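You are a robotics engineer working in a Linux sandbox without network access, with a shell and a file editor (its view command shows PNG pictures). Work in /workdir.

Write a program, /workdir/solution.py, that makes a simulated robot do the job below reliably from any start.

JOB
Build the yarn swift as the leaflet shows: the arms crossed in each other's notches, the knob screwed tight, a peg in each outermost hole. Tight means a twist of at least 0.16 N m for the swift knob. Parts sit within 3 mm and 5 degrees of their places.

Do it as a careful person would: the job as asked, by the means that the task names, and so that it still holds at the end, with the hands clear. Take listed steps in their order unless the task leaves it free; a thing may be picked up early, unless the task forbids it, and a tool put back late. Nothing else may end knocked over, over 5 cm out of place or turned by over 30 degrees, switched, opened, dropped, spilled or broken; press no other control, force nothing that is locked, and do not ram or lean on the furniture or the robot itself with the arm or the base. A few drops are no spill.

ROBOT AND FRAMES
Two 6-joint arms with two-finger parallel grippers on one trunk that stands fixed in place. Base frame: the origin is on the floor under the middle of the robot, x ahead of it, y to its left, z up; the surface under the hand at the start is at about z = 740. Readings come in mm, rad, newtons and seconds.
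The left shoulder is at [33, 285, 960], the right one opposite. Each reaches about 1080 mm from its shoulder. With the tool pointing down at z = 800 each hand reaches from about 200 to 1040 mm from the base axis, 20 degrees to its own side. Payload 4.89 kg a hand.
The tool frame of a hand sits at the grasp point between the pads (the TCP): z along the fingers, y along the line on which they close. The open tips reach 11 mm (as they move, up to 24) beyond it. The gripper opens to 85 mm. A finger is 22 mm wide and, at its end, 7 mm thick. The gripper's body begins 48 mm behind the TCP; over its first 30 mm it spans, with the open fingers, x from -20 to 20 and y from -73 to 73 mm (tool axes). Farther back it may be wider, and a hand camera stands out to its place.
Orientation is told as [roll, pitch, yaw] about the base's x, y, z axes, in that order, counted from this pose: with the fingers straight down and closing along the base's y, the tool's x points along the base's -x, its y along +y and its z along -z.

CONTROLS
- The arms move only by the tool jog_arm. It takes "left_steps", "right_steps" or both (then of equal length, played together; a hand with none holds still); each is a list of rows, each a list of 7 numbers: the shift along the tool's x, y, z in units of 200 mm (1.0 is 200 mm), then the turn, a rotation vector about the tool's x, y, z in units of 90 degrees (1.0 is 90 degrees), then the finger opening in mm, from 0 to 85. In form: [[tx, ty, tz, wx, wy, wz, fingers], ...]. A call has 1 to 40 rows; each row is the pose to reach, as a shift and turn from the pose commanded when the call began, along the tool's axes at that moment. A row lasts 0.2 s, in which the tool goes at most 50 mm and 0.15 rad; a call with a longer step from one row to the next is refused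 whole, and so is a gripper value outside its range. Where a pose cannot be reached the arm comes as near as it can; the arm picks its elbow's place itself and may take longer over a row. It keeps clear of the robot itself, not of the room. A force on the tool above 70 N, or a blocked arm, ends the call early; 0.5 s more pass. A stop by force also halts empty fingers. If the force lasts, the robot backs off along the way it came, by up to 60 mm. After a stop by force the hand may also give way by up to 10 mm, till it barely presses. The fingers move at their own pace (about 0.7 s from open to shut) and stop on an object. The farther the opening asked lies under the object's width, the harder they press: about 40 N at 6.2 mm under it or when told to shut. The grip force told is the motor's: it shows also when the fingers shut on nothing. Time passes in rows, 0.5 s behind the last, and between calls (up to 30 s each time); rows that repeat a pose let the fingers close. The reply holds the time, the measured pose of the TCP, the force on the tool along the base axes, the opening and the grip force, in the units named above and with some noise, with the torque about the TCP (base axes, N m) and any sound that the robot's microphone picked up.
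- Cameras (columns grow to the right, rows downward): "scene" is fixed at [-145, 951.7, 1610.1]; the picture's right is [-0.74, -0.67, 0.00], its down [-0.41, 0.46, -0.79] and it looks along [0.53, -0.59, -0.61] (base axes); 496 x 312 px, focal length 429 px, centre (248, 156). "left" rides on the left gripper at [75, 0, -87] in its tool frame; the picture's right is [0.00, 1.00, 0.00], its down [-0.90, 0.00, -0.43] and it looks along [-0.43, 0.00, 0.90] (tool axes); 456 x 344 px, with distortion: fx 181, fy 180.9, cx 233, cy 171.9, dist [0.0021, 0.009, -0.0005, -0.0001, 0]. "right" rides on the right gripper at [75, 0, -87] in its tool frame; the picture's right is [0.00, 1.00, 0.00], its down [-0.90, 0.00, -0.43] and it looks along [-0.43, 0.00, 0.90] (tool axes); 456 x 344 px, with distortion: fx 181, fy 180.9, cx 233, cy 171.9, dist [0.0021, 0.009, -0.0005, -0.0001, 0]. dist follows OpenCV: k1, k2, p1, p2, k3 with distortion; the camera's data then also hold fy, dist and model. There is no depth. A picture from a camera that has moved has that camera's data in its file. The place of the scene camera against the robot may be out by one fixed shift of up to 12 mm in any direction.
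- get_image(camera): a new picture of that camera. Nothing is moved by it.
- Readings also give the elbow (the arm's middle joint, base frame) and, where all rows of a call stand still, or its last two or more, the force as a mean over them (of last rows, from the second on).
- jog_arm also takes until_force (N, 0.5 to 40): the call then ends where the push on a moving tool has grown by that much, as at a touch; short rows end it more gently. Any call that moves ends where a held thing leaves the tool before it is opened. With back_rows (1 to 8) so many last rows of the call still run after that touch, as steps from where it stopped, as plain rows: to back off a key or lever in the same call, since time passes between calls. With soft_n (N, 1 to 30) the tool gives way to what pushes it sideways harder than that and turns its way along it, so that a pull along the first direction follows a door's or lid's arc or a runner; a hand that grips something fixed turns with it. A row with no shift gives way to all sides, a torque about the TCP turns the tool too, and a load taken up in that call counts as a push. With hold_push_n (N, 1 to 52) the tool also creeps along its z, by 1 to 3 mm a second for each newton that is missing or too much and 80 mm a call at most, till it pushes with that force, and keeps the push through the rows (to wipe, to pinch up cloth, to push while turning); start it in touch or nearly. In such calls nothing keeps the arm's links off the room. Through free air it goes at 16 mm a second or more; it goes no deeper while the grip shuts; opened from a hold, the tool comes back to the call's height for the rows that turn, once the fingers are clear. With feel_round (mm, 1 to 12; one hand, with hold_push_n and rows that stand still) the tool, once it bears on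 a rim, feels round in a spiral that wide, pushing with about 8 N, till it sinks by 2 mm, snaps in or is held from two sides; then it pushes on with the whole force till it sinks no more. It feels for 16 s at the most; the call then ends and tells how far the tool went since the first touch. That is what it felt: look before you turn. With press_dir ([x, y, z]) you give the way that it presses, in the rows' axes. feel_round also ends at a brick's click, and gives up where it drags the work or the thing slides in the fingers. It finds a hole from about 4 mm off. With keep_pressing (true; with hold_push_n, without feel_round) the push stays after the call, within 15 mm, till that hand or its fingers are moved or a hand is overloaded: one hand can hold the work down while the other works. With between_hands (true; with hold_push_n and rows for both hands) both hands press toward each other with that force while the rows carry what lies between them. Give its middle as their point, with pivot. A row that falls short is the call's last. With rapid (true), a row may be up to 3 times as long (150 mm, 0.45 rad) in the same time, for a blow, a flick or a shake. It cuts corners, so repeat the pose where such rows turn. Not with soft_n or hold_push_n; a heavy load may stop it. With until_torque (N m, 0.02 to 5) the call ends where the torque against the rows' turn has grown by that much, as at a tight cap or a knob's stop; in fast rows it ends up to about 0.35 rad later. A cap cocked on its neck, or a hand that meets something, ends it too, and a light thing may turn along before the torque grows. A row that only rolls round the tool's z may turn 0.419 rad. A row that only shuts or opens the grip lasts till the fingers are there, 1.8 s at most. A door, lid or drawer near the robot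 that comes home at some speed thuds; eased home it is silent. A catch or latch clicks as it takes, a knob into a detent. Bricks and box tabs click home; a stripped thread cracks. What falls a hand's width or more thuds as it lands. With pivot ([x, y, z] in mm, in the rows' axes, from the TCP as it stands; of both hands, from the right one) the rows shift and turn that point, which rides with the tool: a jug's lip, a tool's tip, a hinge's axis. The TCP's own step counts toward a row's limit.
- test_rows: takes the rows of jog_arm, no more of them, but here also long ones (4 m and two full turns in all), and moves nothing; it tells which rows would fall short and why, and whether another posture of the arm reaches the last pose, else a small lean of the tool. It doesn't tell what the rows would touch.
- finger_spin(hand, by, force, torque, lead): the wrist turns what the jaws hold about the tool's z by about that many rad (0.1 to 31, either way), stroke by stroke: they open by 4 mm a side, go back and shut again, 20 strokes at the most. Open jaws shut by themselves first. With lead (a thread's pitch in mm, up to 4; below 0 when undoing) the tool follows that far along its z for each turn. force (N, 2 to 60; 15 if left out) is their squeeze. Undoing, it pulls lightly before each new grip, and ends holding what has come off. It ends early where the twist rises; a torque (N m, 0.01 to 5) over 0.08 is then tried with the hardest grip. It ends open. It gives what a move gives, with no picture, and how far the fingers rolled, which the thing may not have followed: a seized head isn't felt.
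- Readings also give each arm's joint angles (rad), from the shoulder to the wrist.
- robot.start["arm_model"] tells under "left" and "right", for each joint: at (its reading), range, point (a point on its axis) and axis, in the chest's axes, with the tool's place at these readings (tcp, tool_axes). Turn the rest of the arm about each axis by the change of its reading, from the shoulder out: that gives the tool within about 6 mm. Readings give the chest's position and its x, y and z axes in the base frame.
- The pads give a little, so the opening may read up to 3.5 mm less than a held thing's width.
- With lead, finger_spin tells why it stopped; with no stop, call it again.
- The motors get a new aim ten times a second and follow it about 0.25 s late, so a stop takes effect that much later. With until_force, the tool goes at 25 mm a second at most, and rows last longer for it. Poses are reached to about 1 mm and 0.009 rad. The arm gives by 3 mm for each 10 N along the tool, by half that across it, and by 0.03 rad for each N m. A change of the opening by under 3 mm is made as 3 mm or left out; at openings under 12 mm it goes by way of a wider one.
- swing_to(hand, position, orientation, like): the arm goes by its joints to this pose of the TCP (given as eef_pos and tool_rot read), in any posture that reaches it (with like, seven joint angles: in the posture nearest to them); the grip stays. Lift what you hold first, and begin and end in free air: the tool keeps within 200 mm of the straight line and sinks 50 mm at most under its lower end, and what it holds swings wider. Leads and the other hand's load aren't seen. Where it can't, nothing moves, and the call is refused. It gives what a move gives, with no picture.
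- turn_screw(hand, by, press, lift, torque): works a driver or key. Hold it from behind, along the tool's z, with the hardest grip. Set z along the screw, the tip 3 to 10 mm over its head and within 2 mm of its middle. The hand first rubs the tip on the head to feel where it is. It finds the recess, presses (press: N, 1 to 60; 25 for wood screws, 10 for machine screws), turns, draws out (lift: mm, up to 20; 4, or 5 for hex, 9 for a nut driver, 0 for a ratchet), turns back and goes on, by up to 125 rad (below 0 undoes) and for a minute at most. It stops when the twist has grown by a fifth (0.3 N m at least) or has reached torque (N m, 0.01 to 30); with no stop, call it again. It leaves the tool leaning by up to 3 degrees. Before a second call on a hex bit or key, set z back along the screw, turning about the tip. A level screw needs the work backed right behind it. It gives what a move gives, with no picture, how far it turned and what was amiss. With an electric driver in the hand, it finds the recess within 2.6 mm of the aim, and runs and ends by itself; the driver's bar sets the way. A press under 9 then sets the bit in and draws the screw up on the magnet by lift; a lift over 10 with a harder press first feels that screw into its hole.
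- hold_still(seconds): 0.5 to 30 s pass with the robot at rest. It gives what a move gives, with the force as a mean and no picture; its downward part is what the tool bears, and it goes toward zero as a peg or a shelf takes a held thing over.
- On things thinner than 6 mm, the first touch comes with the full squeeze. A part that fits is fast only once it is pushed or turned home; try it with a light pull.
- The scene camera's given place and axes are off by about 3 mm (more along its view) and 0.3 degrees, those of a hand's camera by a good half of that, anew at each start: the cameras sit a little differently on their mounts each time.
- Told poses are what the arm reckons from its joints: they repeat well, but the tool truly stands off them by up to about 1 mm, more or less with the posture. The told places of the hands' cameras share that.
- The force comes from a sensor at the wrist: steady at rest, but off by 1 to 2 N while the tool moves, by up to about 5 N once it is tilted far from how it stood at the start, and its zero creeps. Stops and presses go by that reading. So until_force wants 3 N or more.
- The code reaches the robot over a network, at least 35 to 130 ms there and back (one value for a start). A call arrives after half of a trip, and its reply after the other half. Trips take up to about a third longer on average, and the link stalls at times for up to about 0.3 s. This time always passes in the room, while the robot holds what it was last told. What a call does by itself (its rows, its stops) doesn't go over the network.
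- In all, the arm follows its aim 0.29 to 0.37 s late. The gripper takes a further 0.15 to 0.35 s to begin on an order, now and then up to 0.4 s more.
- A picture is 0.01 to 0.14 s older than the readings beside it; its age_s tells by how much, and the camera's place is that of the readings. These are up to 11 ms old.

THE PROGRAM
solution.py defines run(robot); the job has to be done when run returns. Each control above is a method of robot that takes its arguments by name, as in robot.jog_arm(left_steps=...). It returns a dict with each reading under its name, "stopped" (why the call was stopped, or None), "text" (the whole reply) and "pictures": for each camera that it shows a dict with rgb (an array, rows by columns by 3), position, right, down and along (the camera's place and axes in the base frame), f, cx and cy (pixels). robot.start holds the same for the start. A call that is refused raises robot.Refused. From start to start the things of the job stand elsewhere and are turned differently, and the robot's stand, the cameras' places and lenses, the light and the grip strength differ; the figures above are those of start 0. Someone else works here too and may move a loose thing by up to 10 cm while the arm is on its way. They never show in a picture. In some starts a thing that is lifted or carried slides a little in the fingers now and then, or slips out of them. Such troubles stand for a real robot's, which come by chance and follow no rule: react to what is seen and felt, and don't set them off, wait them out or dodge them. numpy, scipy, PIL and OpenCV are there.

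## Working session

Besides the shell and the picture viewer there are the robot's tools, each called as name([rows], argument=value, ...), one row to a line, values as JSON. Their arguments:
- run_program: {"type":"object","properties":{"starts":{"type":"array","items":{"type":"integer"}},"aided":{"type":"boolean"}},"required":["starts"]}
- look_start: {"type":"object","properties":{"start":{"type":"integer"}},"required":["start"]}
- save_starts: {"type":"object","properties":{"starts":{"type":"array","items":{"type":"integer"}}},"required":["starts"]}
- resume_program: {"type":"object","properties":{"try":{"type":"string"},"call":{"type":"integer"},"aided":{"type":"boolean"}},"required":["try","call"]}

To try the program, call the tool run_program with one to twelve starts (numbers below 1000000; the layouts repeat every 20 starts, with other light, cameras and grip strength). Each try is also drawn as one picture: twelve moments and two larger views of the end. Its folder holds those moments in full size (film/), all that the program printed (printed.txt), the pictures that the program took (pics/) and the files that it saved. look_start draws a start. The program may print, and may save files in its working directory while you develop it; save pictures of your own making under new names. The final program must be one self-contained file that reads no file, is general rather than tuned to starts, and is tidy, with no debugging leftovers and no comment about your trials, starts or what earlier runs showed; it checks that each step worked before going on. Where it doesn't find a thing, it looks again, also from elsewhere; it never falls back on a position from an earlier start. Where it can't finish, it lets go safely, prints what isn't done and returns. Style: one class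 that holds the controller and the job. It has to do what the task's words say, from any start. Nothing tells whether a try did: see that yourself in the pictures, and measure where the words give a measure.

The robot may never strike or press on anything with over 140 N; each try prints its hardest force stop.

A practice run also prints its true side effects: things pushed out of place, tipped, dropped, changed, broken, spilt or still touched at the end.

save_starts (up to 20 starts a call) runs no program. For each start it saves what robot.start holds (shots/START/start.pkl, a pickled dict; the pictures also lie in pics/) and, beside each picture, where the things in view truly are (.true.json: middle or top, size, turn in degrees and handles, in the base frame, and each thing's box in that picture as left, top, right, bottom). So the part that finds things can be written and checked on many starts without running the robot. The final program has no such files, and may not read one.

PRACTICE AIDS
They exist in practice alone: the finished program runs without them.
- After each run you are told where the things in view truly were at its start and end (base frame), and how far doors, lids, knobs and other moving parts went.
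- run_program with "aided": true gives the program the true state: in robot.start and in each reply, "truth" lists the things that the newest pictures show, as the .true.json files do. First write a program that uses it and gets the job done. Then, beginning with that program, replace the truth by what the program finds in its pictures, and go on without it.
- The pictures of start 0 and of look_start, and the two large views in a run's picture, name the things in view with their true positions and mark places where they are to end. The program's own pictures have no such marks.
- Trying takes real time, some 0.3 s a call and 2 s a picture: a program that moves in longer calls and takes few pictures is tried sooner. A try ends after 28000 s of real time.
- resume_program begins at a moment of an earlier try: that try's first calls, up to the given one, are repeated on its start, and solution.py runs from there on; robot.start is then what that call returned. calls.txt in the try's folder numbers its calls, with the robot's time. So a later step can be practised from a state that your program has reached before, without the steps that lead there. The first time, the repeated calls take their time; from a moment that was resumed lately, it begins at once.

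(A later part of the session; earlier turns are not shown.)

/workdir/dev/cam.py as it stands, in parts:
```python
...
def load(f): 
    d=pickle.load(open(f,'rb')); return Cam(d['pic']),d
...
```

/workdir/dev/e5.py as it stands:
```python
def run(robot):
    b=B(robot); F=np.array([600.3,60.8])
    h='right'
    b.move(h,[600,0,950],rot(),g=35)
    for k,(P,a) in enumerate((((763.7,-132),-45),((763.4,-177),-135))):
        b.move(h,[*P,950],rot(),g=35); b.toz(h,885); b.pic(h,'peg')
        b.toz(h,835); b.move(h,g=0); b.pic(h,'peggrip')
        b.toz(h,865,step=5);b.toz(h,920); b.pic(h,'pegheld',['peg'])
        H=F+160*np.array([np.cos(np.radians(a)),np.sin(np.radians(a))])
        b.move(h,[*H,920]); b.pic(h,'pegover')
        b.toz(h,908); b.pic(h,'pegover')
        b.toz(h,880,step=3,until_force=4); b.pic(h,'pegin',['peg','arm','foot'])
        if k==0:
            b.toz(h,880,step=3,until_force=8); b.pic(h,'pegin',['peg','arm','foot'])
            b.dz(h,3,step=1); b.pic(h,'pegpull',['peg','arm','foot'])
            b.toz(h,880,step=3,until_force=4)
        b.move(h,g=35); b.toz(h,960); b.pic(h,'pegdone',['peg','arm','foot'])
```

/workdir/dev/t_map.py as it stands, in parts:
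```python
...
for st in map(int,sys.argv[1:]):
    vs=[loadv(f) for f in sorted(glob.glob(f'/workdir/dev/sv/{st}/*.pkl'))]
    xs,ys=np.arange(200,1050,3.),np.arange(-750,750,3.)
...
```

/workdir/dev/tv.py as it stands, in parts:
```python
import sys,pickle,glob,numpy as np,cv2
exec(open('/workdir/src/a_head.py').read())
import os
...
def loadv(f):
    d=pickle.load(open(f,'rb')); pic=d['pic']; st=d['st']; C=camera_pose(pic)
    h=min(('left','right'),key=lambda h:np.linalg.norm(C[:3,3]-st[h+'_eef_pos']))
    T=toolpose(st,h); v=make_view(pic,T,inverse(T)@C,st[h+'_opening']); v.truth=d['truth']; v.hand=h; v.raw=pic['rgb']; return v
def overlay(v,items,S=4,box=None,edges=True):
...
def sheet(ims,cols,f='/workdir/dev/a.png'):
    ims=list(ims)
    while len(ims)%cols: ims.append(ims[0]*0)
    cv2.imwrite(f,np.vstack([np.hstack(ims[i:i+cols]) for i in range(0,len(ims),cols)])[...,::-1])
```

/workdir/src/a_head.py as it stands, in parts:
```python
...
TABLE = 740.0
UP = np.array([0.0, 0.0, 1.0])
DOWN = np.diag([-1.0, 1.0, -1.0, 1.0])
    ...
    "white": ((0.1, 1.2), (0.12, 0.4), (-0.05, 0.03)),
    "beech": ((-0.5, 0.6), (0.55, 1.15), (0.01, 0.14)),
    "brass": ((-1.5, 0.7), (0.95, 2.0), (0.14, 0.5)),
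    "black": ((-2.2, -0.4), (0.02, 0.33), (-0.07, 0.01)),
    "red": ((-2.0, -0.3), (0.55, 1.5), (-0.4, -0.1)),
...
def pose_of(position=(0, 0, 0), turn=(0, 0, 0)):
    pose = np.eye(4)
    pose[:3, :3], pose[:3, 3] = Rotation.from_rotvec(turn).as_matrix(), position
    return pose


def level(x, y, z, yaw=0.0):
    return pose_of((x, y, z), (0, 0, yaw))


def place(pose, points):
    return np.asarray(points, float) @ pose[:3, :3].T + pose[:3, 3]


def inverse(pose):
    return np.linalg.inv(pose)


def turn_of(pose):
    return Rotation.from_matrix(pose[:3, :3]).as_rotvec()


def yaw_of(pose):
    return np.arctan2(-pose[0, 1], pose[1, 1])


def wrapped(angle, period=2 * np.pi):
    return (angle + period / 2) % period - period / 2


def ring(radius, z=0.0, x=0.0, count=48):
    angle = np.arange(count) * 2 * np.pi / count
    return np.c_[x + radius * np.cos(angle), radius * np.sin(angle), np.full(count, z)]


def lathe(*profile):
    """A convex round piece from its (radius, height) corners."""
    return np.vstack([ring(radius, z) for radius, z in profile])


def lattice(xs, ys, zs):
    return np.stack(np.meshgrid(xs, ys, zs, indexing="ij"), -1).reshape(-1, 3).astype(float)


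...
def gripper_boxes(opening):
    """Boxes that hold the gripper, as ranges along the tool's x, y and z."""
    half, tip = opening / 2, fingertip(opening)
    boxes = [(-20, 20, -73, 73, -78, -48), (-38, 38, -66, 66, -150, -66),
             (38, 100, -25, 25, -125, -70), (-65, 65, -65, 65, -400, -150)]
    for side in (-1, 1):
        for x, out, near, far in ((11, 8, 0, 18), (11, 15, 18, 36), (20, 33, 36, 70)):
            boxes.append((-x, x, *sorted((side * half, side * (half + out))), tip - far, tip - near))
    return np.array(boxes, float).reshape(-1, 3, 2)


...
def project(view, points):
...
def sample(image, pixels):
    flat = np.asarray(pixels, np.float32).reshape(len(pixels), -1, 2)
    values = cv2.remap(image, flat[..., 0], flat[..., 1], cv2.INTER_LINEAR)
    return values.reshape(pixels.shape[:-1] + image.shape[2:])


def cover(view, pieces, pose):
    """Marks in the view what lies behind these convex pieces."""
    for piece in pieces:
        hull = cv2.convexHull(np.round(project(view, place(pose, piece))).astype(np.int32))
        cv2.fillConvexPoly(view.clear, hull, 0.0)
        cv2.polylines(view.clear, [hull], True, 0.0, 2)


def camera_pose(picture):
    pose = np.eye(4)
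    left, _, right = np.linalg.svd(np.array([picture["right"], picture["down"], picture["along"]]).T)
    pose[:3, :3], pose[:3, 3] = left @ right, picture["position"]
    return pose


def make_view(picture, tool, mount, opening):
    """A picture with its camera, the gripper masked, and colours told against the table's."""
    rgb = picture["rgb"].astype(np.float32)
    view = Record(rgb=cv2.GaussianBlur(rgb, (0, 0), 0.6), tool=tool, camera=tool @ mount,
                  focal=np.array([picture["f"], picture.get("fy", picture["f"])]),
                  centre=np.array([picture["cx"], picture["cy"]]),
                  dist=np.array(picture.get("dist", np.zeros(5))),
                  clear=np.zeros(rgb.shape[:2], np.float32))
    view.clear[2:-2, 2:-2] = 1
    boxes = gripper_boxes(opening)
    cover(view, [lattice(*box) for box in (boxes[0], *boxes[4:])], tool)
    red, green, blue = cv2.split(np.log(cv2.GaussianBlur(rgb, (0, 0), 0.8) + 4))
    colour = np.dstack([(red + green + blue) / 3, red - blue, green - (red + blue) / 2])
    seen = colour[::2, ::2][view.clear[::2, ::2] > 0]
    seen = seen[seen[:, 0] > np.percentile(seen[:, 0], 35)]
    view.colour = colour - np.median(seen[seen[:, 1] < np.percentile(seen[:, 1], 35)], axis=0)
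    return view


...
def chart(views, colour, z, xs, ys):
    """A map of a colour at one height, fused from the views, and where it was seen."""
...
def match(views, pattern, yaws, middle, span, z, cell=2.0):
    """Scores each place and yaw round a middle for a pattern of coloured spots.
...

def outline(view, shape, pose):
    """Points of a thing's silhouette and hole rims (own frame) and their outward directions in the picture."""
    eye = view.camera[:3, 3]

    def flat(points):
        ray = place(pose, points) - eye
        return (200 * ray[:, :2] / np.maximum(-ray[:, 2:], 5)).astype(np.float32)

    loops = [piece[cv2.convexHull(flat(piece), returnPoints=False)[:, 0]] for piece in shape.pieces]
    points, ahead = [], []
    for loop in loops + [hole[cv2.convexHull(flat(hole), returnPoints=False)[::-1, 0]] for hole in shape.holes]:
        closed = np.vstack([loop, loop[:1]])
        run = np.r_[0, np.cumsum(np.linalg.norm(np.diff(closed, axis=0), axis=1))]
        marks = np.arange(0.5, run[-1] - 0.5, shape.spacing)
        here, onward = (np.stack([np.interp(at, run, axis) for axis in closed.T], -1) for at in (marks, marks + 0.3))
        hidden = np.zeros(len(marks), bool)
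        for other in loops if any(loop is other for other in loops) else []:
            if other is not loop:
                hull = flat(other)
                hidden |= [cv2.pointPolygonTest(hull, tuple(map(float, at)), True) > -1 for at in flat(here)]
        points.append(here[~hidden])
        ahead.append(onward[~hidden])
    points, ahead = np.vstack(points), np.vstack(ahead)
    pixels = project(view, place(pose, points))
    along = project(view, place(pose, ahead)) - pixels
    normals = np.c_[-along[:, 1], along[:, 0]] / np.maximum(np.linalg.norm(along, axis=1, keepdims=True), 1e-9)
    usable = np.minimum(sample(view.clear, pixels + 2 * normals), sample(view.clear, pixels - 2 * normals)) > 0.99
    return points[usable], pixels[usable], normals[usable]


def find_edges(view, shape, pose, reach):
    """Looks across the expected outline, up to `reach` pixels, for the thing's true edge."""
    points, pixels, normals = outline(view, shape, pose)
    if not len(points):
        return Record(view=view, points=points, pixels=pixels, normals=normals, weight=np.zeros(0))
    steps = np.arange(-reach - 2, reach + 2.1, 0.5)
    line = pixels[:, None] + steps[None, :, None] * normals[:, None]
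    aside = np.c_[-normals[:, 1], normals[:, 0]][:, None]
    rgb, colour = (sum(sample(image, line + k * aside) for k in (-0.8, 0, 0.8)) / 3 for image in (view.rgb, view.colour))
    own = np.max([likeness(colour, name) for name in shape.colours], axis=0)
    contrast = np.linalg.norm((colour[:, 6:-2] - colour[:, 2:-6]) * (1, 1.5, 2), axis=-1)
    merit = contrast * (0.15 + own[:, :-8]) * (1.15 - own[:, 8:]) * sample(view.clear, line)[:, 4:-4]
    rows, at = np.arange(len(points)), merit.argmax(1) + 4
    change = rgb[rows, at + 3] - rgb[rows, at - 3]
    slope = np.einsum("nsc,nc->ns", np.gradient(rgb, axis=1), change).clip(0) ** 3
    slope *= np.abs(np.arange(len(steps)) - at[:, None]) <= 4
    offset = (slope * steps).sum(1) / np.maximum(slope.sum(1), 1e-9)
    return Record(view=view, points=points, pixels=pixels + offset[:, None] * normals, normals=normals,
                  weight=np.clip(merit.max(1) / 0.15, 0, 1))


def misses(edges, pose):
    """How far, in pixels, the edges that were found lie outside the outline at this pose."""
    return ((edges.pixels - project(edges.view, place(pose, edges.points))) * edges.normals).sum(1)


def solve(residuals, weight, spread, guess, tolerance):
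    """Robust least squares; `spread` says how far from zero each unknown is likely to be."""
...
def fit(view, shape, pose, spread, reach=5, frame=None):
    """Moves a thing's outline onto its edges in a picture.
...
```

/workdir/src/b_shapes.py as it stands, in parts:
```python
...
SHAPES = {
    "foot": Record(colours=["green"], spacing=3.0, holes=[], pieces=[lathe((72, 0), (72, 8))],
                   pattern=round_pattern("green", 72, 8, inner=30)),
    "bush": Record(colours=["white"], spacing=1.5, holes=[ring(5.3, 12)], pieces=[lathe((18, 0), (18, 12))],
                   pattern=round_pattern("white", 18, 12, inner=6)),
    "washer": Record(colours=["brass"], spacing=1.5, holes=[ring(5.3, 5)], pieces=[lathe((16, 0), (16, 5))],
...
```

View /workdir/dev/a.png

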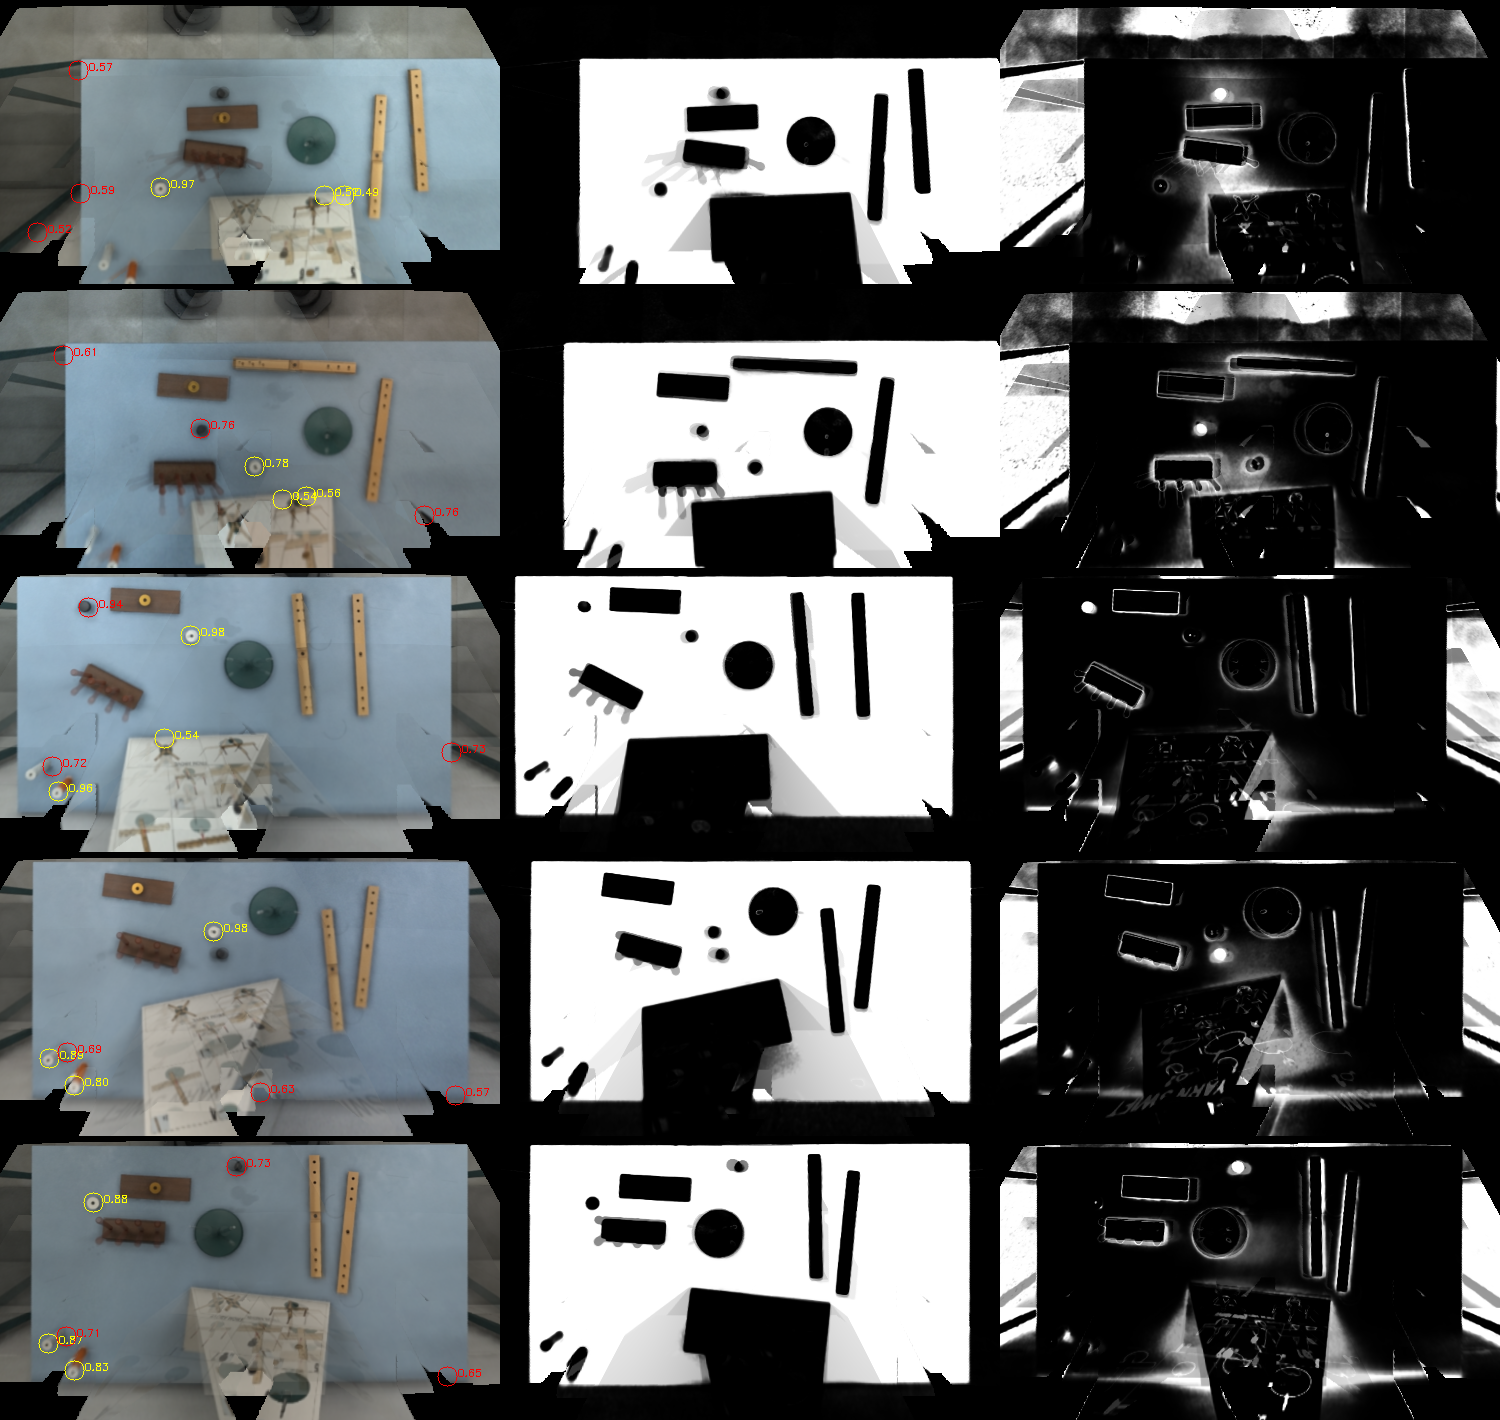

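```bash
cd /workdir && python3 - <<'E'
exec(open('/workdir/dev/tv.py').read())
ims=[]
for f in ['dev/sv/4/p01_sv.pkl','dev/sv/13/p02_sv.pkl','dev/sv/6/p03_sv.pkl','runs/005_start4/p01_bush.pkl','runs/005_start4/p03_bushover.pkl','runs/007_start4/p04_pegover.pkl']:
    v=loadv(f); im=(255*(v.raw/255.)**.5).astype(np.uint8); m=v.clear==0; im[m]=im[m]*.7+np.array([70,0,0])
    ims.append(cv2.resize(im[150:],None,fx=2,fy=2))
sheet(ims,2)
E
```

```text
(no output)
```

View /workdir/dev/a.png

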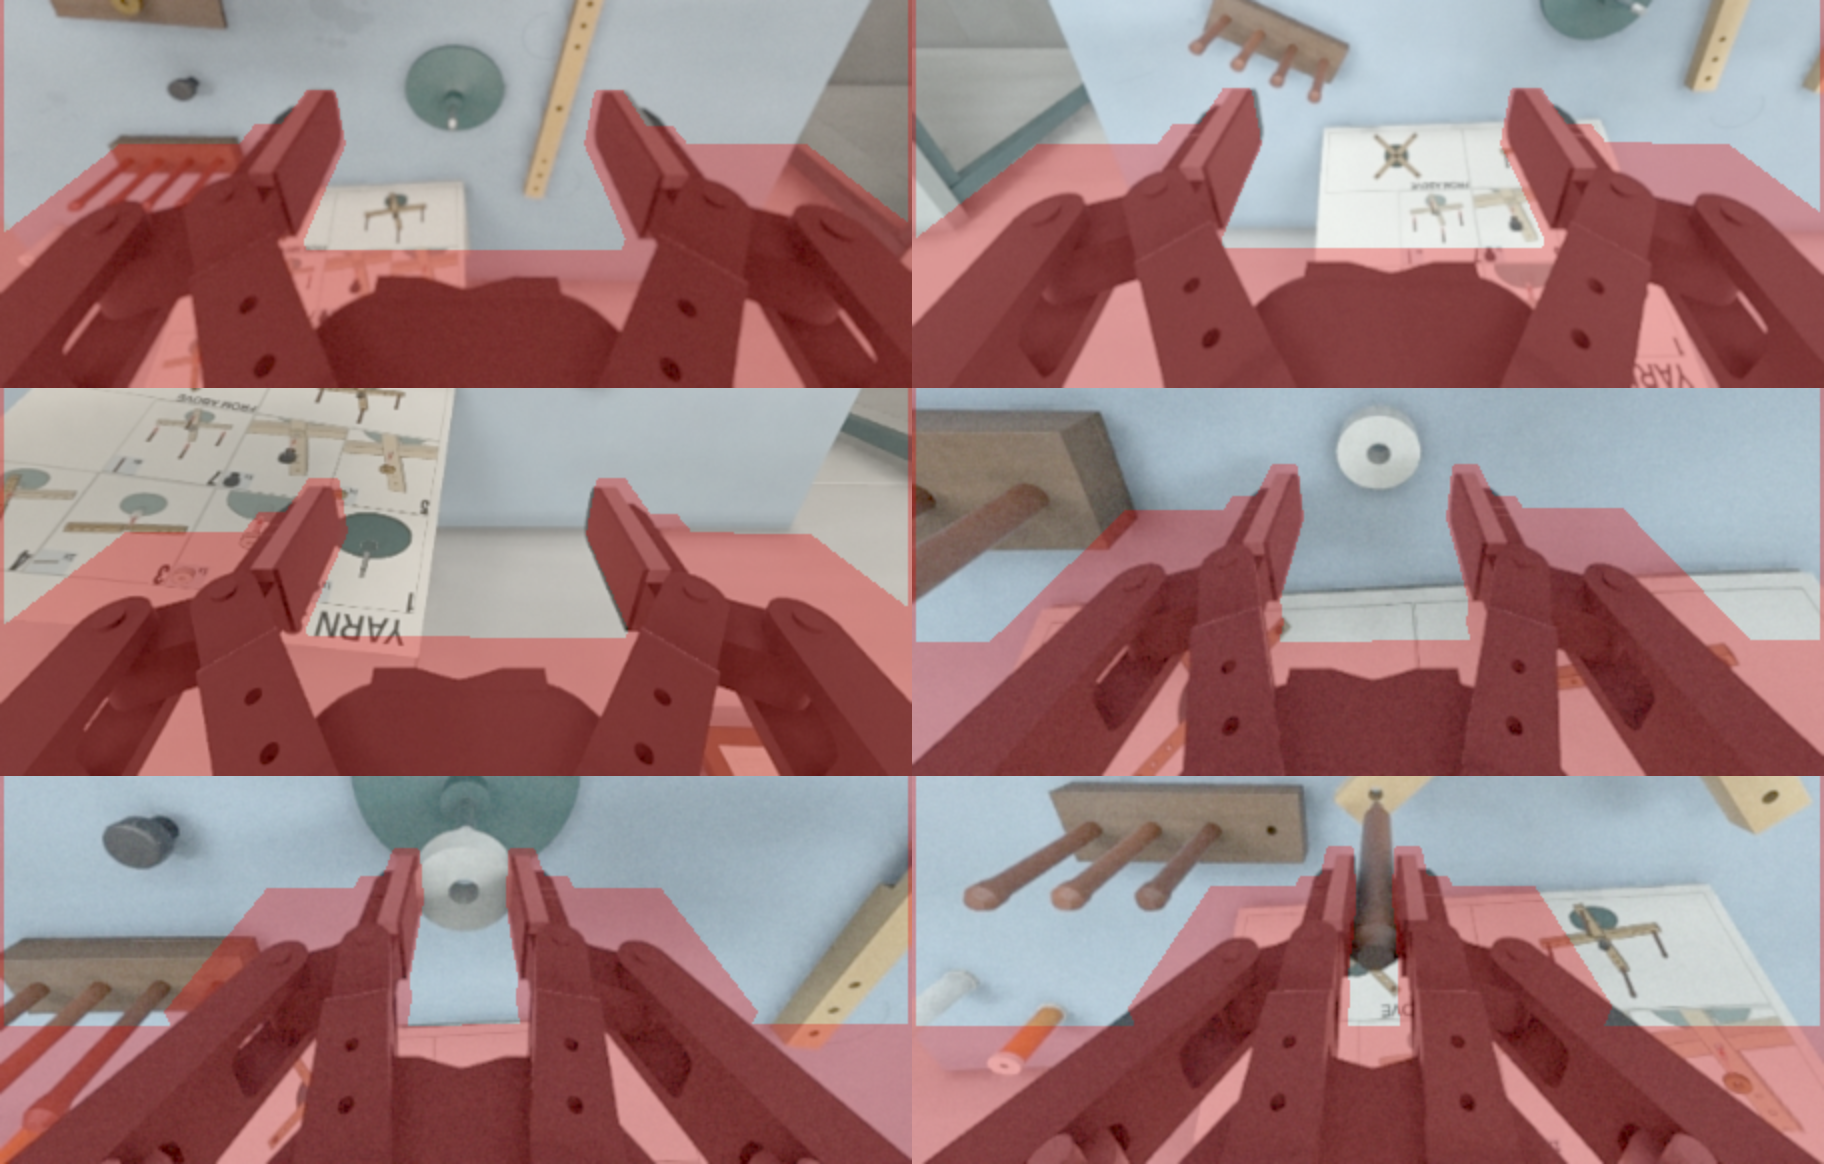

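```bash
cd /workdir && python3 - <<'E'
s=open('src/a_head.py').read()
s=s.replace("((11, 8, 0, 18), (11, 15, 18, 36), (20, 33, 36, 70))","((11, 8, 0, 10), (11, 15, 10, 36), (20, 33, 36, 70))")
s=s.replace("""    boxes = gripper_boxes(opening)
    cover(view, [lattice(*box) for box in (boxes[0], *boxes[4:])], tool)
""","""    boxes = [lattice(*box) for box in gripper_boxes(opening)]
    links = [np.vstack([knuckle, lattice((-20, 20), [side * 73], [-55])]) for side, knuckle in ((-1, boxes[6]), (1, boxes[9]))]
    cover(view, [boxes[0], *boxes[4:], *links], tool)
""")
s=s.replace('"black": ((-2.2, -0.4), (0.02, 0.33), (-0.07, 0.01))','"black": ((-2.2, -0.45), (0.11, 0.35), (-0.07, 0.01))')
open('src/a_head.py','w').write(s)
E
cat > dev/t_fit.py <<'E'
exec(open('/workdir/dev/tv.py').read())
import time
nm={'foot':'swift foot','bush':'bearing bush','washer':'brass washer','knob':'swift knob','lower':'swift arm','upper':'swift arm','peg':'yarn peg','block':'yarn peg block'}
def truth(v,k,near=None):
    c=[t for t in v.truth if t['name']==nm[k] and (k not in('lower','upper') or (t['tilt']>90)==(k=='upper'))]
    t=min(c,key=lambda t:np.linalg.norm(np.array(t['centre'][:2])-v.tool[:2,3]))
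    return level(*t['centre'][:2],t['foot_top_z'][0],np.radians(t['yaw']))
ims=[]
for f,k in [('003_start4/p06_foot','foot'),('005_start4/p01_bush','bush'),('005_start4/p02_bushheld','bush'),('005_start4/p03_bushover','bush'),('005_start4/p07_arm1','lower'),('005_start4/p09_arm1over','lower'),('005_start4/p13_arm2','upper'),('005_start4/p15_arm2over','upper'),
   ('006_start4/p01_washer','washer'),('006_start4/p03_washerover','washer'),('006_start4/p06_knob','knob'),('006_start4/p08_knobover','knob'),('007_start4/p01_peg','peg'),('007_start4/p04_pegover','peg'),('003_start4/p17_peg','peg')]:
    v=loadv(f'/workdir/runs/{f}.pkl'); P=truth(v,k); t0=time.time()
    Q,q=fit(v,SHAPES[k],P,[5,5,5,0,0,.05 if k in('lower','upper') else 0])
    print(f,k,np.round(Q[:3,3]-P[:3,3],2),'yaw %.2f'%np.degrees(wrapped(yaw_of(Q)-yaw_of(P))),'q %.2f'%q,'%.2fs'%(time.time()-t0))
    big=k in('foot','lower','upper')
    ims.append(cv2.resize(overlay(v,[(SHAPES[k],Q)],S=2 if big else 5,box=360 if not big else 500),(360,360),interpolation=cv2.INTER_AREA))
sheet(ims,5)
E
python3 dev/t_fit.py
```

```text
003_start4/p06_foot foot [-4.54  1.17  1.41] yaw 0.00 q 1.00 0.01s
005_start4/p01_bush bush [ 1.23  0.74 -3.34] yaw 0.00 q 0.73 0.01s
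005_start4/p02_bushheld bush [ 1.77  0.4  -2.85] yaw 0.00 q 0.54 0.01s
005_start4/p03_bushover bush [ 1.49  0.17 -2.33] yaw 0.00 q 0.59 0.01s
005_start4/p07_arm1 lower [-0.98 -3.67  0.37] yaw -0.35 q 1.00 0.02s
005_start4/p09_arm1over lower [0.13 1.8  2.34] yaw -0.24 q 0.92 0.02s
005_start4/p13_arm2 upper [-3.36  2.11 -0.01] yaw -0.38 q 0.99 0.02s
005_start4/p15_arm2over upper [-2.25  3.45  1.29] yaw -0.25 q 0.92 0.02s
006_start4/p01_washer washer [ 2.75 -0.15 -3.92] yaw 0.00 q 0.88 0.01s
006_start4/p03_washerover washer [ 2.06  0.57 -3.11] yaw -0.00 q 0.75 0.01s
006_start4/p06_knob knob [ 3.46  0.52 -4.62] yaw -0.00 q 0.93 0.01s
006_start4/p08_knobover knob [ 3.5   0.42 -4.97] yaw -0.00 q 0.87 0.01s
007_start4/p01_peg peg [ 0.85  0.25 -3.14] yaw -0.00 q 0.65 0.01s
007_start4/p04_pegover peg [ 2.96  0.8  -3.75] yaw 0.00 q 0.94 0.01s
003_start4/p17_peg peg [ 2.64 -0.1  -0.99] yaw -0.00 q 0.83 0.01s
```

View /workdir/dev/a.png

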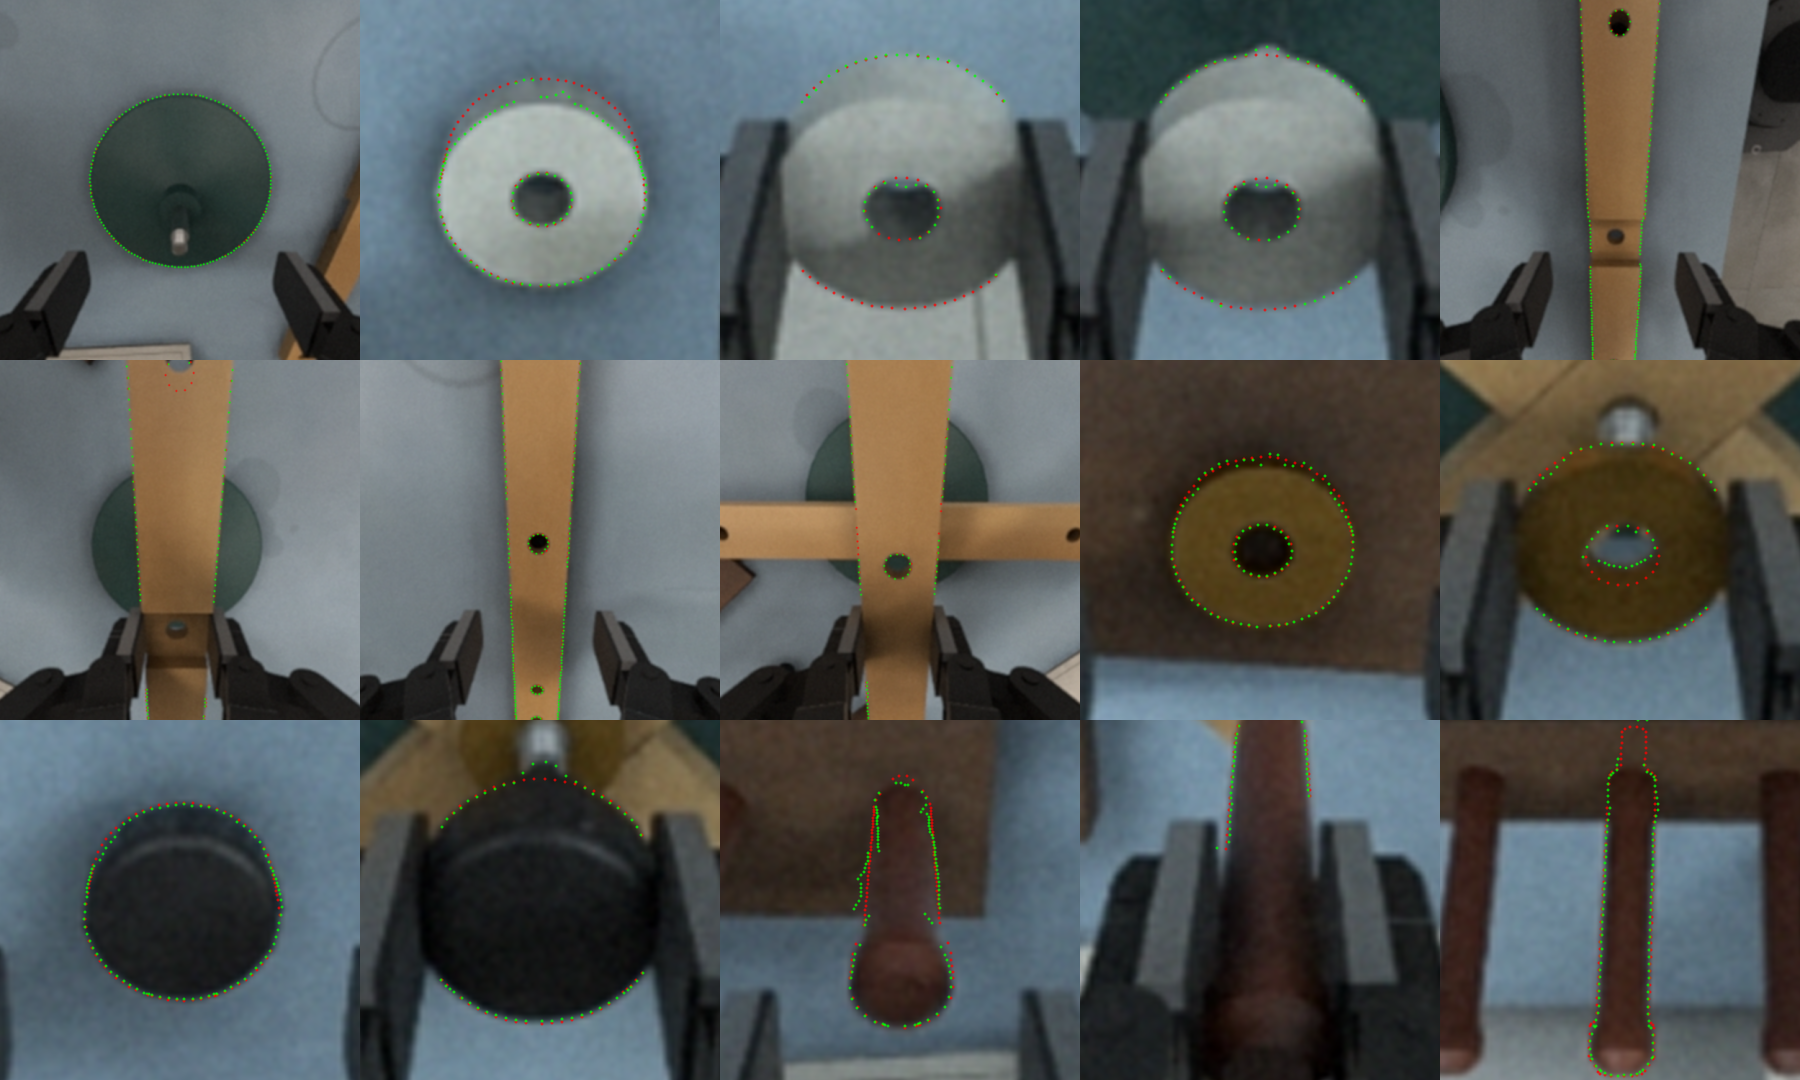

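```bash
cd /workdir && df -h . | tail -1 && python3 - <<'E'
import pickle
d=pickle.load(open('shots/4/start.pkl','rb')); print(d.keys()); print(d['arm_model']['right'])
E
cat runs/006_start4/printed.txt | cut -c1-420 | grep -A1 spin | head -12; head -5 runs/006_start4/calls.txt; ls runs/006_start4/pics | head
```

```text
/dev/vda        252G  1.7G   80G   2% /
dict_keys(['stopped', 'text', 't', 'left_eef_pos', 'left_tool_rot', 'left_ft_force', 'left_torque', 'left_opening', 'left_finger_force', 'left_joint angles', 'left_elbow', 'right_eef_pos', 'right_tool_rot', 'right_ft_force', 'right_torque', 'right_opening', 'right_finger_force', 'right_joint angles', 'right_elbow', 'chest position', 'chest axes', 'pictures', 'arm_model'])
{'at': [0.17837, 0.04416, 0.0, 1.81026, 1.85459, 1.57132, 0.17872], 'range': [[-2.96706, 2.96706], [-1.65806, 1.95477], [0.0, 0.0], [0.03491, 2.86234], [-1.15192, 4.76475], [-2.96706, 2.96706], [-3.05433, 3.05433]], 'point': [[60.0, -420.0, 0.0], [35.5, -284.2, 0.0], [35.5, -284.2, 0.0], [77.2, -409.8, 424.6], [447.6, -343.0, 314.9], [425.1, -218.0, 314.9], [523.5, -200.3, 214.9]], 'axis': [[0.0, 0.0, 1.0], [-0.1774, 0.9841, 0.0], [0.0, 0.0, 0.0], [-0.1774, 0.9841, 0.0], [0.1774, -0.9841, 0.0], [-0.9841, -0.1774, -0.0002], [0.0003, -0.0005, -1.0]], 'slides': [False, False, False, False, False, False, False], 'tcp': [523.6, -200.4, 72.9], 'tool_axes': [[-1.0, 0.0003, -0.0003], [0.0003, 1.0, -0.0005], [0.0003, -0.0005, -1.0]]}
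spin right -> [600.2, 60.9, 862.1] [0.005, -0.009, 0.066] F [0.9, -0.1, -0.1] T [0.02, 0.11, -0.01] op 49.3 0.0 t 242.8 ['fingers rolled: 12.497', 'strokes: 6']
dict_keys(['stopped', 'text', 't', 'left_eef_pos', 'left_tool_rot', 'left_ft_force', 'left_mean force', 'left_torque', 'left_opening', 'left_finger_force', 'left_joint angles', 'left_elbow', 'right_eef_pos', 'right_tool_rot', 'right_ft_force', 'right_mean force', 'right_torque', 'right_opening', 'right_finger_force', 'right_joint angles', 'right_elbow', 'chest position', 'chest axes', 'fingers rolled', 'strokes', 'tr
--
spin right -> [599.5, 60.8, 859.9] [0.011, -0.018, 0.145] F [0.9, -0.1, -0.1] T [0.0, 0.13, 0.01] op 50.6 0.0 t 297.1 ['fingers rolled: 12.497', 'strokes: 6']
dict_keys(['stopped', 'text', 't', 'left_eef_pos', 'left_tool_rot', 'left_ft_force', 'left_mean force', 'left_torque', 'left_opening', 'left_finger_force', 'left_joint angles', 'left_elbow', 'right_eef_pos', 'right_tool_rot', 'right_ft_force', 'right_mean force', 'right_torque', 'right_opening', 'right_finger_force', 'right_joint angles', 'right_elbow', 'chest position', 'chest axes', 'fingers rolled', 'strokes', 'tr
--
spin right -> [599.8, 61.2, 857.4] [-0.012, -0.019, 1.267] F [0.3, 0.3, -0.5] T [-0.02, 0.04, 0.0] op 50.6 0.0 t 360.2 ['fingers rolled: 12.497', 'strokes: 6']
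dict_keys(['stopped', 'text', 't', 'left_eef_pos', 'left_tool_rot', 'left_ft_force', 'left_mean force', 'left_torque', 'left_opening', 'left_finger_force', 'left_joint angles', 'left_elbow', 'right_eef_pos', 'right_tool_rot', 'right_ft_force', 'right_mean force', 'right_torque', 'right_opening', 'right_finger_force', 'right_joint angles', 'right_elbow', 'chest position', 'chest axes', 'fingers rolled', 'strokes', 'tr
--
spin right -> [599.8, 61.3, 857.5] [-0.012, -0.017, 1.185] F [0.4, 0.0, -0.3] T [0.01, 0.06, -0.01] op 50.6 0.1 t 373.7 ['fingers rolled: 0.017', 'strokes: 2', 'stopped: the twist at the wrist rose to the torque asked for']
dict_keys(['stopped', 'text', 't', 'left_eef_pos', 'left_tool_rot', 'left_ft_force', 'left_mean force', 'left_torque', 'left_opening', 'left_finger_force', 'left_joint angles', 'left_elbow', 'right_eef_pos', 'right_tool_rot', 'right_ft_force', 'right_mean force', 'right_torque', 'right_opening', 'right_finger_force', 'right_joint angles', 'right_elbow', 'chest position', 'chest axes', 'fingers rolled', 'strokes', 'tr
1 1.9 s jog_arm
2 2.9 s jog_arm
3 3.8 s jog_arm
4 4.8 s jog_arm
5 6.4 s hold_still
151_right.json
151_right.png
156_right.json
156_right.png
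158_right.json
158_right.png
160_right.json
160_right.png
164_right.json
164_right.png
```

```bash
cd /workdir && python3 - <<'E'
s=open('src/a_head.py').read()
# multi-view fit, extra edge loops
a=s.index('def outline('); b=s.index('def find_edges(')
s=s[:a]+'''def outline(view, shape, pose):
    """Points on a thing's silhouette, rims and holes (own frame), their pixels and outward directions."""
    eye = view.camera[:3, 3]

    def flat(points):
        ray = place(pose, points) - eye
        return (200 * ray[:, :2] / np.maximum(-ray[:, 2:], 5)).astype(np.float32)

    def around(points):
        return points[cv2.convexHull(flat(points), returnPoints=False)[:, 0]]

    bodies = [around(piece) for piece in shape.pieces]
    points, ahead = [], []
    for index, loop in enumerate(bodies + [around(rim) for rim in shape.rims] + [around(hole)[::-1] for hole in shape.holes]):
        closed = np.vstack([loop, loop[:1]])
        run = np.r_[0, np.cumsum(np.linalg.norm(np.diff(closed, axis=0), axis=1))]
        marks = np.arange(0.5, run[-1] - 0.5, shape.spacing)
        here, onward = (np.stack([np.interp(at, run, axis) for axis in closed.T], -1) for at in (marks, marks + 0.3))
        shown = np.ones(len(marks), bool)
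        for other, body in enumerate(bodies):
            hull, spots = flat(body), flat(here).tolist()
            if index < len(bodies) and other != index:
                shown &= [cv2.pointPolygonTest(hull, spot, True) < -1 for spot in spots]
            elif len(bodies) <= index < len(bodies) + len(shape.rims):
                shown &= [abs(cv2.pointPolygonTest(hull, spot, True)) > 2 for spot in spots]
        points.append(here[shown])
        ahead.append(onward[shown])
    points, ahead = np.vstack(points), np.vstack(ahead)
    pixels = project(view, place(pose, points))
    along = project(view, place(pose, ahead)) - pixels
    normals = np.c_[-along[:, 1], along[:, 0]] / np.maximum(np.linalg.norm(along, axis=1, keepdims=True), 1e-9)
    usable = np.minimum(sample(view.clear, pixels + 2 * normals), sample(view.clear, pixels - 2 * normals)) > 0.99
    return points[usable], pixels[usable], normals[usable]


'''+s[b:]
s=s.replace("merit = contrast * (0.15 + own[:, :-8]) * (1.15 - own[:, 8:]) * sample(view.clear, line)[:, 4:-4]",
"merit = contrast * (0.25 + own[:, :-8]) * (1.4 - own[:, 8:]) * sample(view.clear, line)[:, 4:-4]\n    merit *= 1 - 0.3 * (steps[4:-4] / reach) ** 2")
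s=s.replace('''    "beech":''','''    "grey": ((-1.0, 1.2), (0.14, 0.4), (-0.05, 0.03)),
    "beech":''').replace('"beech": ((-0.5, 0.6), (0.55, 1.15), (0.01, 0.14))','"beech": ((-0.6, 0.6), (0.55, 1.2), (0.015, 0.14))')
open('src/a_head.py','w').write(s)
E
cat > src/b_shapes.py <<'E'


# ---------------------------------------------------------------- the things

def round_pattern(colour, radius, z, inner=0.0):
    spots = np.vstack([ring(r, z, count=24) for r in np.linspace(inner + 3, radius - 3, 4)])
    return [(colour, 1.0, spots), (colour, -1.0, np.vstack([ring(radius + 7, z), ring(radius + 11, z)]))]


def bar_pattern(colour, length, width, z):
    xs, ys = np.arange(4 - length / 2, length / 2, 8), np.arange(4 - width / 2, width / 2, 5)
    return [(colour, 1.0, lattice(xs, ys, [z])),
            (colour, -0.5, lattice(xs, [-width / 2 - 9, width / 2 + 9], [z])),
            (colour, -0.5, lattice(np.outer((-1, 1), length / 2 + np.array([6, 10, 14])).ravel(), ys, [z]))]


def block_pattern(sockets):
    pattern = [(colour, weight / 2, spots) for colour, weight, spots in bar_pattern("brown", 180, 60, 20)]
    for z in (50, 75, 100):
        pattern += [("red", 0.25, lattice(sockets, [-2, 0, 2], [z])),
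                    ("red", -0.25, lattice(np.add.outer(sockets, (-22.5, 22.5)).ravel(), [-2, 0, 2], [z]))]
    return pattern


def leaflet_pattern():
    across = np.arange(-200, 201, 10)
    pattern = [("paper", 0.3, lattice([6], across, [12])), ("paper", -0.3, lattice([-12], across, [0]))]
    for z in (25, 60, 100):
        pattern += [("paper", 0.25, lattice([z / 2], np.r_[across[:4], across[::4], across[-4:]], [z])),
                    ("paper", -0.15, lattice([z / 2], [-230, -220, 220, 230], [z]))]
    return pattern


def slab(length, width, *heights):
    return lattice(np.linspace(-length / 2, length / 2, length // 10 + 1),
                   np.linspace(-width / 2, width / 2, width // 10 + 1), heights)


def thing(colours=(), pieces=(), rims=(), holes=(), spacing=2.5, pattern=None, yaws=(0.0,), bulk=None, **grasp):
    """What is known of one kind of thing: how it looks, the room it takes and how it is held."""
    return Record(colours=colours, pieces=pieces, rims=rims, holes=holes, spacing=spacing, pattern=pattern,
                  yaws=yaws, bulk=np.vstack(pieces) if bulk is None else bulk, **grasp)


def arm(web, hole_height, offset):
    ends = [lattice(xs, (-15, 15), (0, 18)) for xs in ((-180, -15.5), (15.5, 180))]
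    holes = [ring(5.3, hole_height)] + [ring(4, 18, x) for x in (-160, -130, -100, 100, 130, 160)]
    return thing(["beech"], ends + [lattice((-20, 20), (-15, 15), web)], holes=holes,
                 pattern=bar_pattern("beech", 360, 30, 14), yaws=np.radians(np.arange(0, 180, 2)),
                 bulk=slab(360, 30, 0, 18), grasp=(offset, 0, 26.5), width=30)


SOCKETS = np.array([-67.5, -22.5, 22.5, 67.5])
LEAFLET = lattice([0], np.arange(-210, 211, 15), np.arange(0, 271, 15))
LEAFLET[:, 0] = LEAFLET[:, 2] / 2
SHAPES = {
    "foot": thing(["green"], [lathe((72, 0), (72, 8))], spacing=3, pattern=round_pattern("green", 72, 8, inner=30),
                  bulk=lathe((72, 0), (72, 8), (43, 17), (14, 25), (14, 45), (5, 57), (5, 69), (5, 81), (3, 93)),
                  grasp=(0, 0, 50), width=28),
    "bush": thing(["grey"], [lathe((18, 0), (18, 12))], [ring(18, 12)], [ring(5.3, 12)], 1.5,
                  round_pattern("white", 18, 12, inner=6), grasp=(0, 0, 25.5), width=36),
    "washer": thing(["brass"], [lathe((16, 0), (16, 5))], [ring(16, 5)], [ring(5.3, 5)], 1.5,
                    round_pattern("brass", 16, 5, inner=6), grasp=(0, 0, 23.5), width=32),
    "knob": thing(["black"], [lathe((9, 0), (9, 13)), lathe((17, 13), (17, 25), (15, 28))], spacing=1.5,
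                  pattern=round_pattern("black", 17, 24), grasp=(0, 0, 35), width=34),
    "peg": thing(["red"], [lathe((3.7, 0), (3.7, 16)), lathe((7, 16), (7, 92)), lathe((8.5, 92), (8.5, 100), (6, 104))],
                 spacing=2, bulk=np.vstack([ring(8, z, count=8) for z in range(0, 105, 8)]), grasp=(0, 0, 75), width=14),
    "lower": arm((0, 9), 9, 0),
    "upper": arm((9, 18), 18, 32),
    "block": thing(["brown"], [lattice((-90, 90), (-30, 30), (0, 23))], pattern=block_pattern(SOCKETS),
                   yaws=np.radians(np.arange(0, 180, 3)), bulk=slab(180, 60, 23)),
    "board": thing(pattern=bar_pattern("brown", 210, 70, 8), yaws=np.radians(np.arange(0, 180, 5)), bulk=slab(210, 70, 8)),
    "leaflet": thing(pattern=leaflet_pattern(), yaws=np.radians(np.arange(-30, 31, 2)), bulk=LEAFLET),
}


def shape_of(name):
    return SHAPES[name.split()[0]]


def notch_depth(view, pose):
    """How plainly a notch shows on top of an arm: the steps in lightness at both of its edges."""
    steps = []
    for edge in (-15.5, 15.5):
        spots = lattice(edge + np.arange(-7, 7.1), (-11, -9, 9, 11), [18])
        profile = sample(view.colour, project(view, place(pose, spots)))[:, 0].reshape(-1, 4).mean(1)
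        steps.append(np.abs(profile[3:] - profile[:-3]).max())
    return np.mean(steps)
E
cat > src/c_job.py <<'E'


# ---------------------------------------------------------------- the job

HANDS = ("left", "right")
ARM_BASES = {"left": np.array([60.0, 420.0]), "right": np.array([60.0, -420.0])}
REACH = (280, 860)
WRIST_YAWS = np.radians(np.arange(-120, 121, 10))
SEATS = {"bush": 45, "lower": 57, "upper": 57, "washer": 75, "knob": 88.5}
SPINDLE_TOP = 93
KNOB_HOME = 81
THREAD_PITCH = 1.25
KNOB_TORQUE = 0.24
PEG_RADIUS = 160
PEG_DEPTH = 16


def downward(x, y, z, yaw=0.0):
    return level(x, y, z, yaw) @ DOWN


def raised(pose, height):
    return pose_of(UP * height) @ pose


def distance(one, other):
    return np.linalg.norm(one[:3, 3] - other[:3, 3])


def between(start, end, share):
    """A pose on the way; the wrist goes round by way of its middle position."""
    first, last = (inverse(level(*pose[:3, 3], yaw_of(pose))) @ pose for pose in (start, end))
    lean = first @ pose_of(turn=share * turn_of(inverse(first) @ last))
    return level(*(start + share * (end - start))[:3, 3], yaw_of(start) + share * (yaw_of(end) - yaw_of(start))) @ lean


def path(poses, stride, turn):
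    """Evenly spaced poses along straight lines through the given ones."""
    steps = []
    for start, end in zip(poses, poses[1:]):
        angle = max(abs(yaw_of(end) - yaw_of(start)), np.linalg.norm(turn_of(inverse(start) @ end)))
        count = int(np.ceil(max(distance(start, end) / stride, 1.15 * angle / turn) - 1e-6))
        steps += [between(start, end, (k + 1) / count) for k in range(count)]
    return steps or [poses[-1]]


def gap(points, pose, boxes):
    """The least distance from the points to boxes that are given in the frame of a pose."""
    local = place(inverse(pose), points)[:, None]
    outside = np.maximum(boxes[..., 0] - local, local - boxes[..., 1]).clip(0)
    return np.sqrt((outside ** 2).sum(-1).min(initial=1e6))


class SwiftBuilder:
    def __init__(self, robot):
        self.robot, self.reading = robot, robot.start
        self.aim = {hand: self.measured(hand) for hand in HANDS}
        self.opening = dict.fromkeys(HANDS, 85.0)
        self.told_mount = {hand: inverse(self.aim[hand]) @ camera_pose(robot.start["pictures"][hand]) for hand in HANDS}
        self.mount = dict(self.told_mount)
        self.load = dict.fromkeys(HANDS)
        self.at = {}
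        self.done = []

    # ---- moving

    def measured(self, hand):
        pose = pose_of(self.reading[hand + "_eef_pos"])
        pose[:3, :3] = Rotation.from_euler("xyz", self.reading[hand + "_tool_rot"]).as_matrix()
        return pose @ DOWN

    def move(self, hand, *poses, opening=None, stride=45, **options):
        """Moves a hand straight through the poses. Returns why it stopped early, if it did."""
        if opening is not None:
            self.opening[hand] = opening
        steps = path([self.aim[hand], *poses], stride, 0.145) if poses else [self.aim[hand]]
        if poses and "until_force" not in options:
            steps.append(steps[-1])
        for first in range(0, len(steps), 40):
            batch = steps[first:first + 40]
            shifts = [inverse(self.aim[hand]) @ step for step in batch]
            rows = [np.r_[shift[:3, 3] / 200, turn_of(shift) / (np.pi / 2), self.opening[hand]].tolist() for shift in shifts]
            self.reading = self.robot.jog_arm(**{hand + "_steps": rows}, **options)
            now = self.measured(hand)
            if self.reading["stopped"] or distance(now, batch[-1]) > 6:
                self.aim[hand] = now
                return self.reading["stopped"] or "out of reach"
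            self.aim[hand] = between(batch[-1], now, 0.3) if poses and not options else batch[-1]
        return None

    def feel(self, hand, pose, force=4):
        """Moves gently to a pose and returns how far short of it something was touched."""
        self.move(hand, pose, stride=5, until_force=force)
        return distance(self.measured(hand), pose)

    def reaches(self, hand, pose):
        wrist = place(pose, (0, 0, -140))
        span = np.linalg.norm(wrist[:2] - ARM_BASES[hand])
        return REACH[0] < span < REACH[1] + min(25, (1100 - wrist[2]) / 5) and abs(yaw_of(pose)) < 2.25

    def obstacles(self, *ignored):
        return np.vstack([place(pose, shape_of(name).bulk) for name, pose in self.at.items() if name not in ignored]
                         + [np.zeros((1, 3))])

    def clearance(self, hand, poses, points, opening=None):
        """How near the gripper and its load come to the points at any of the poses."""
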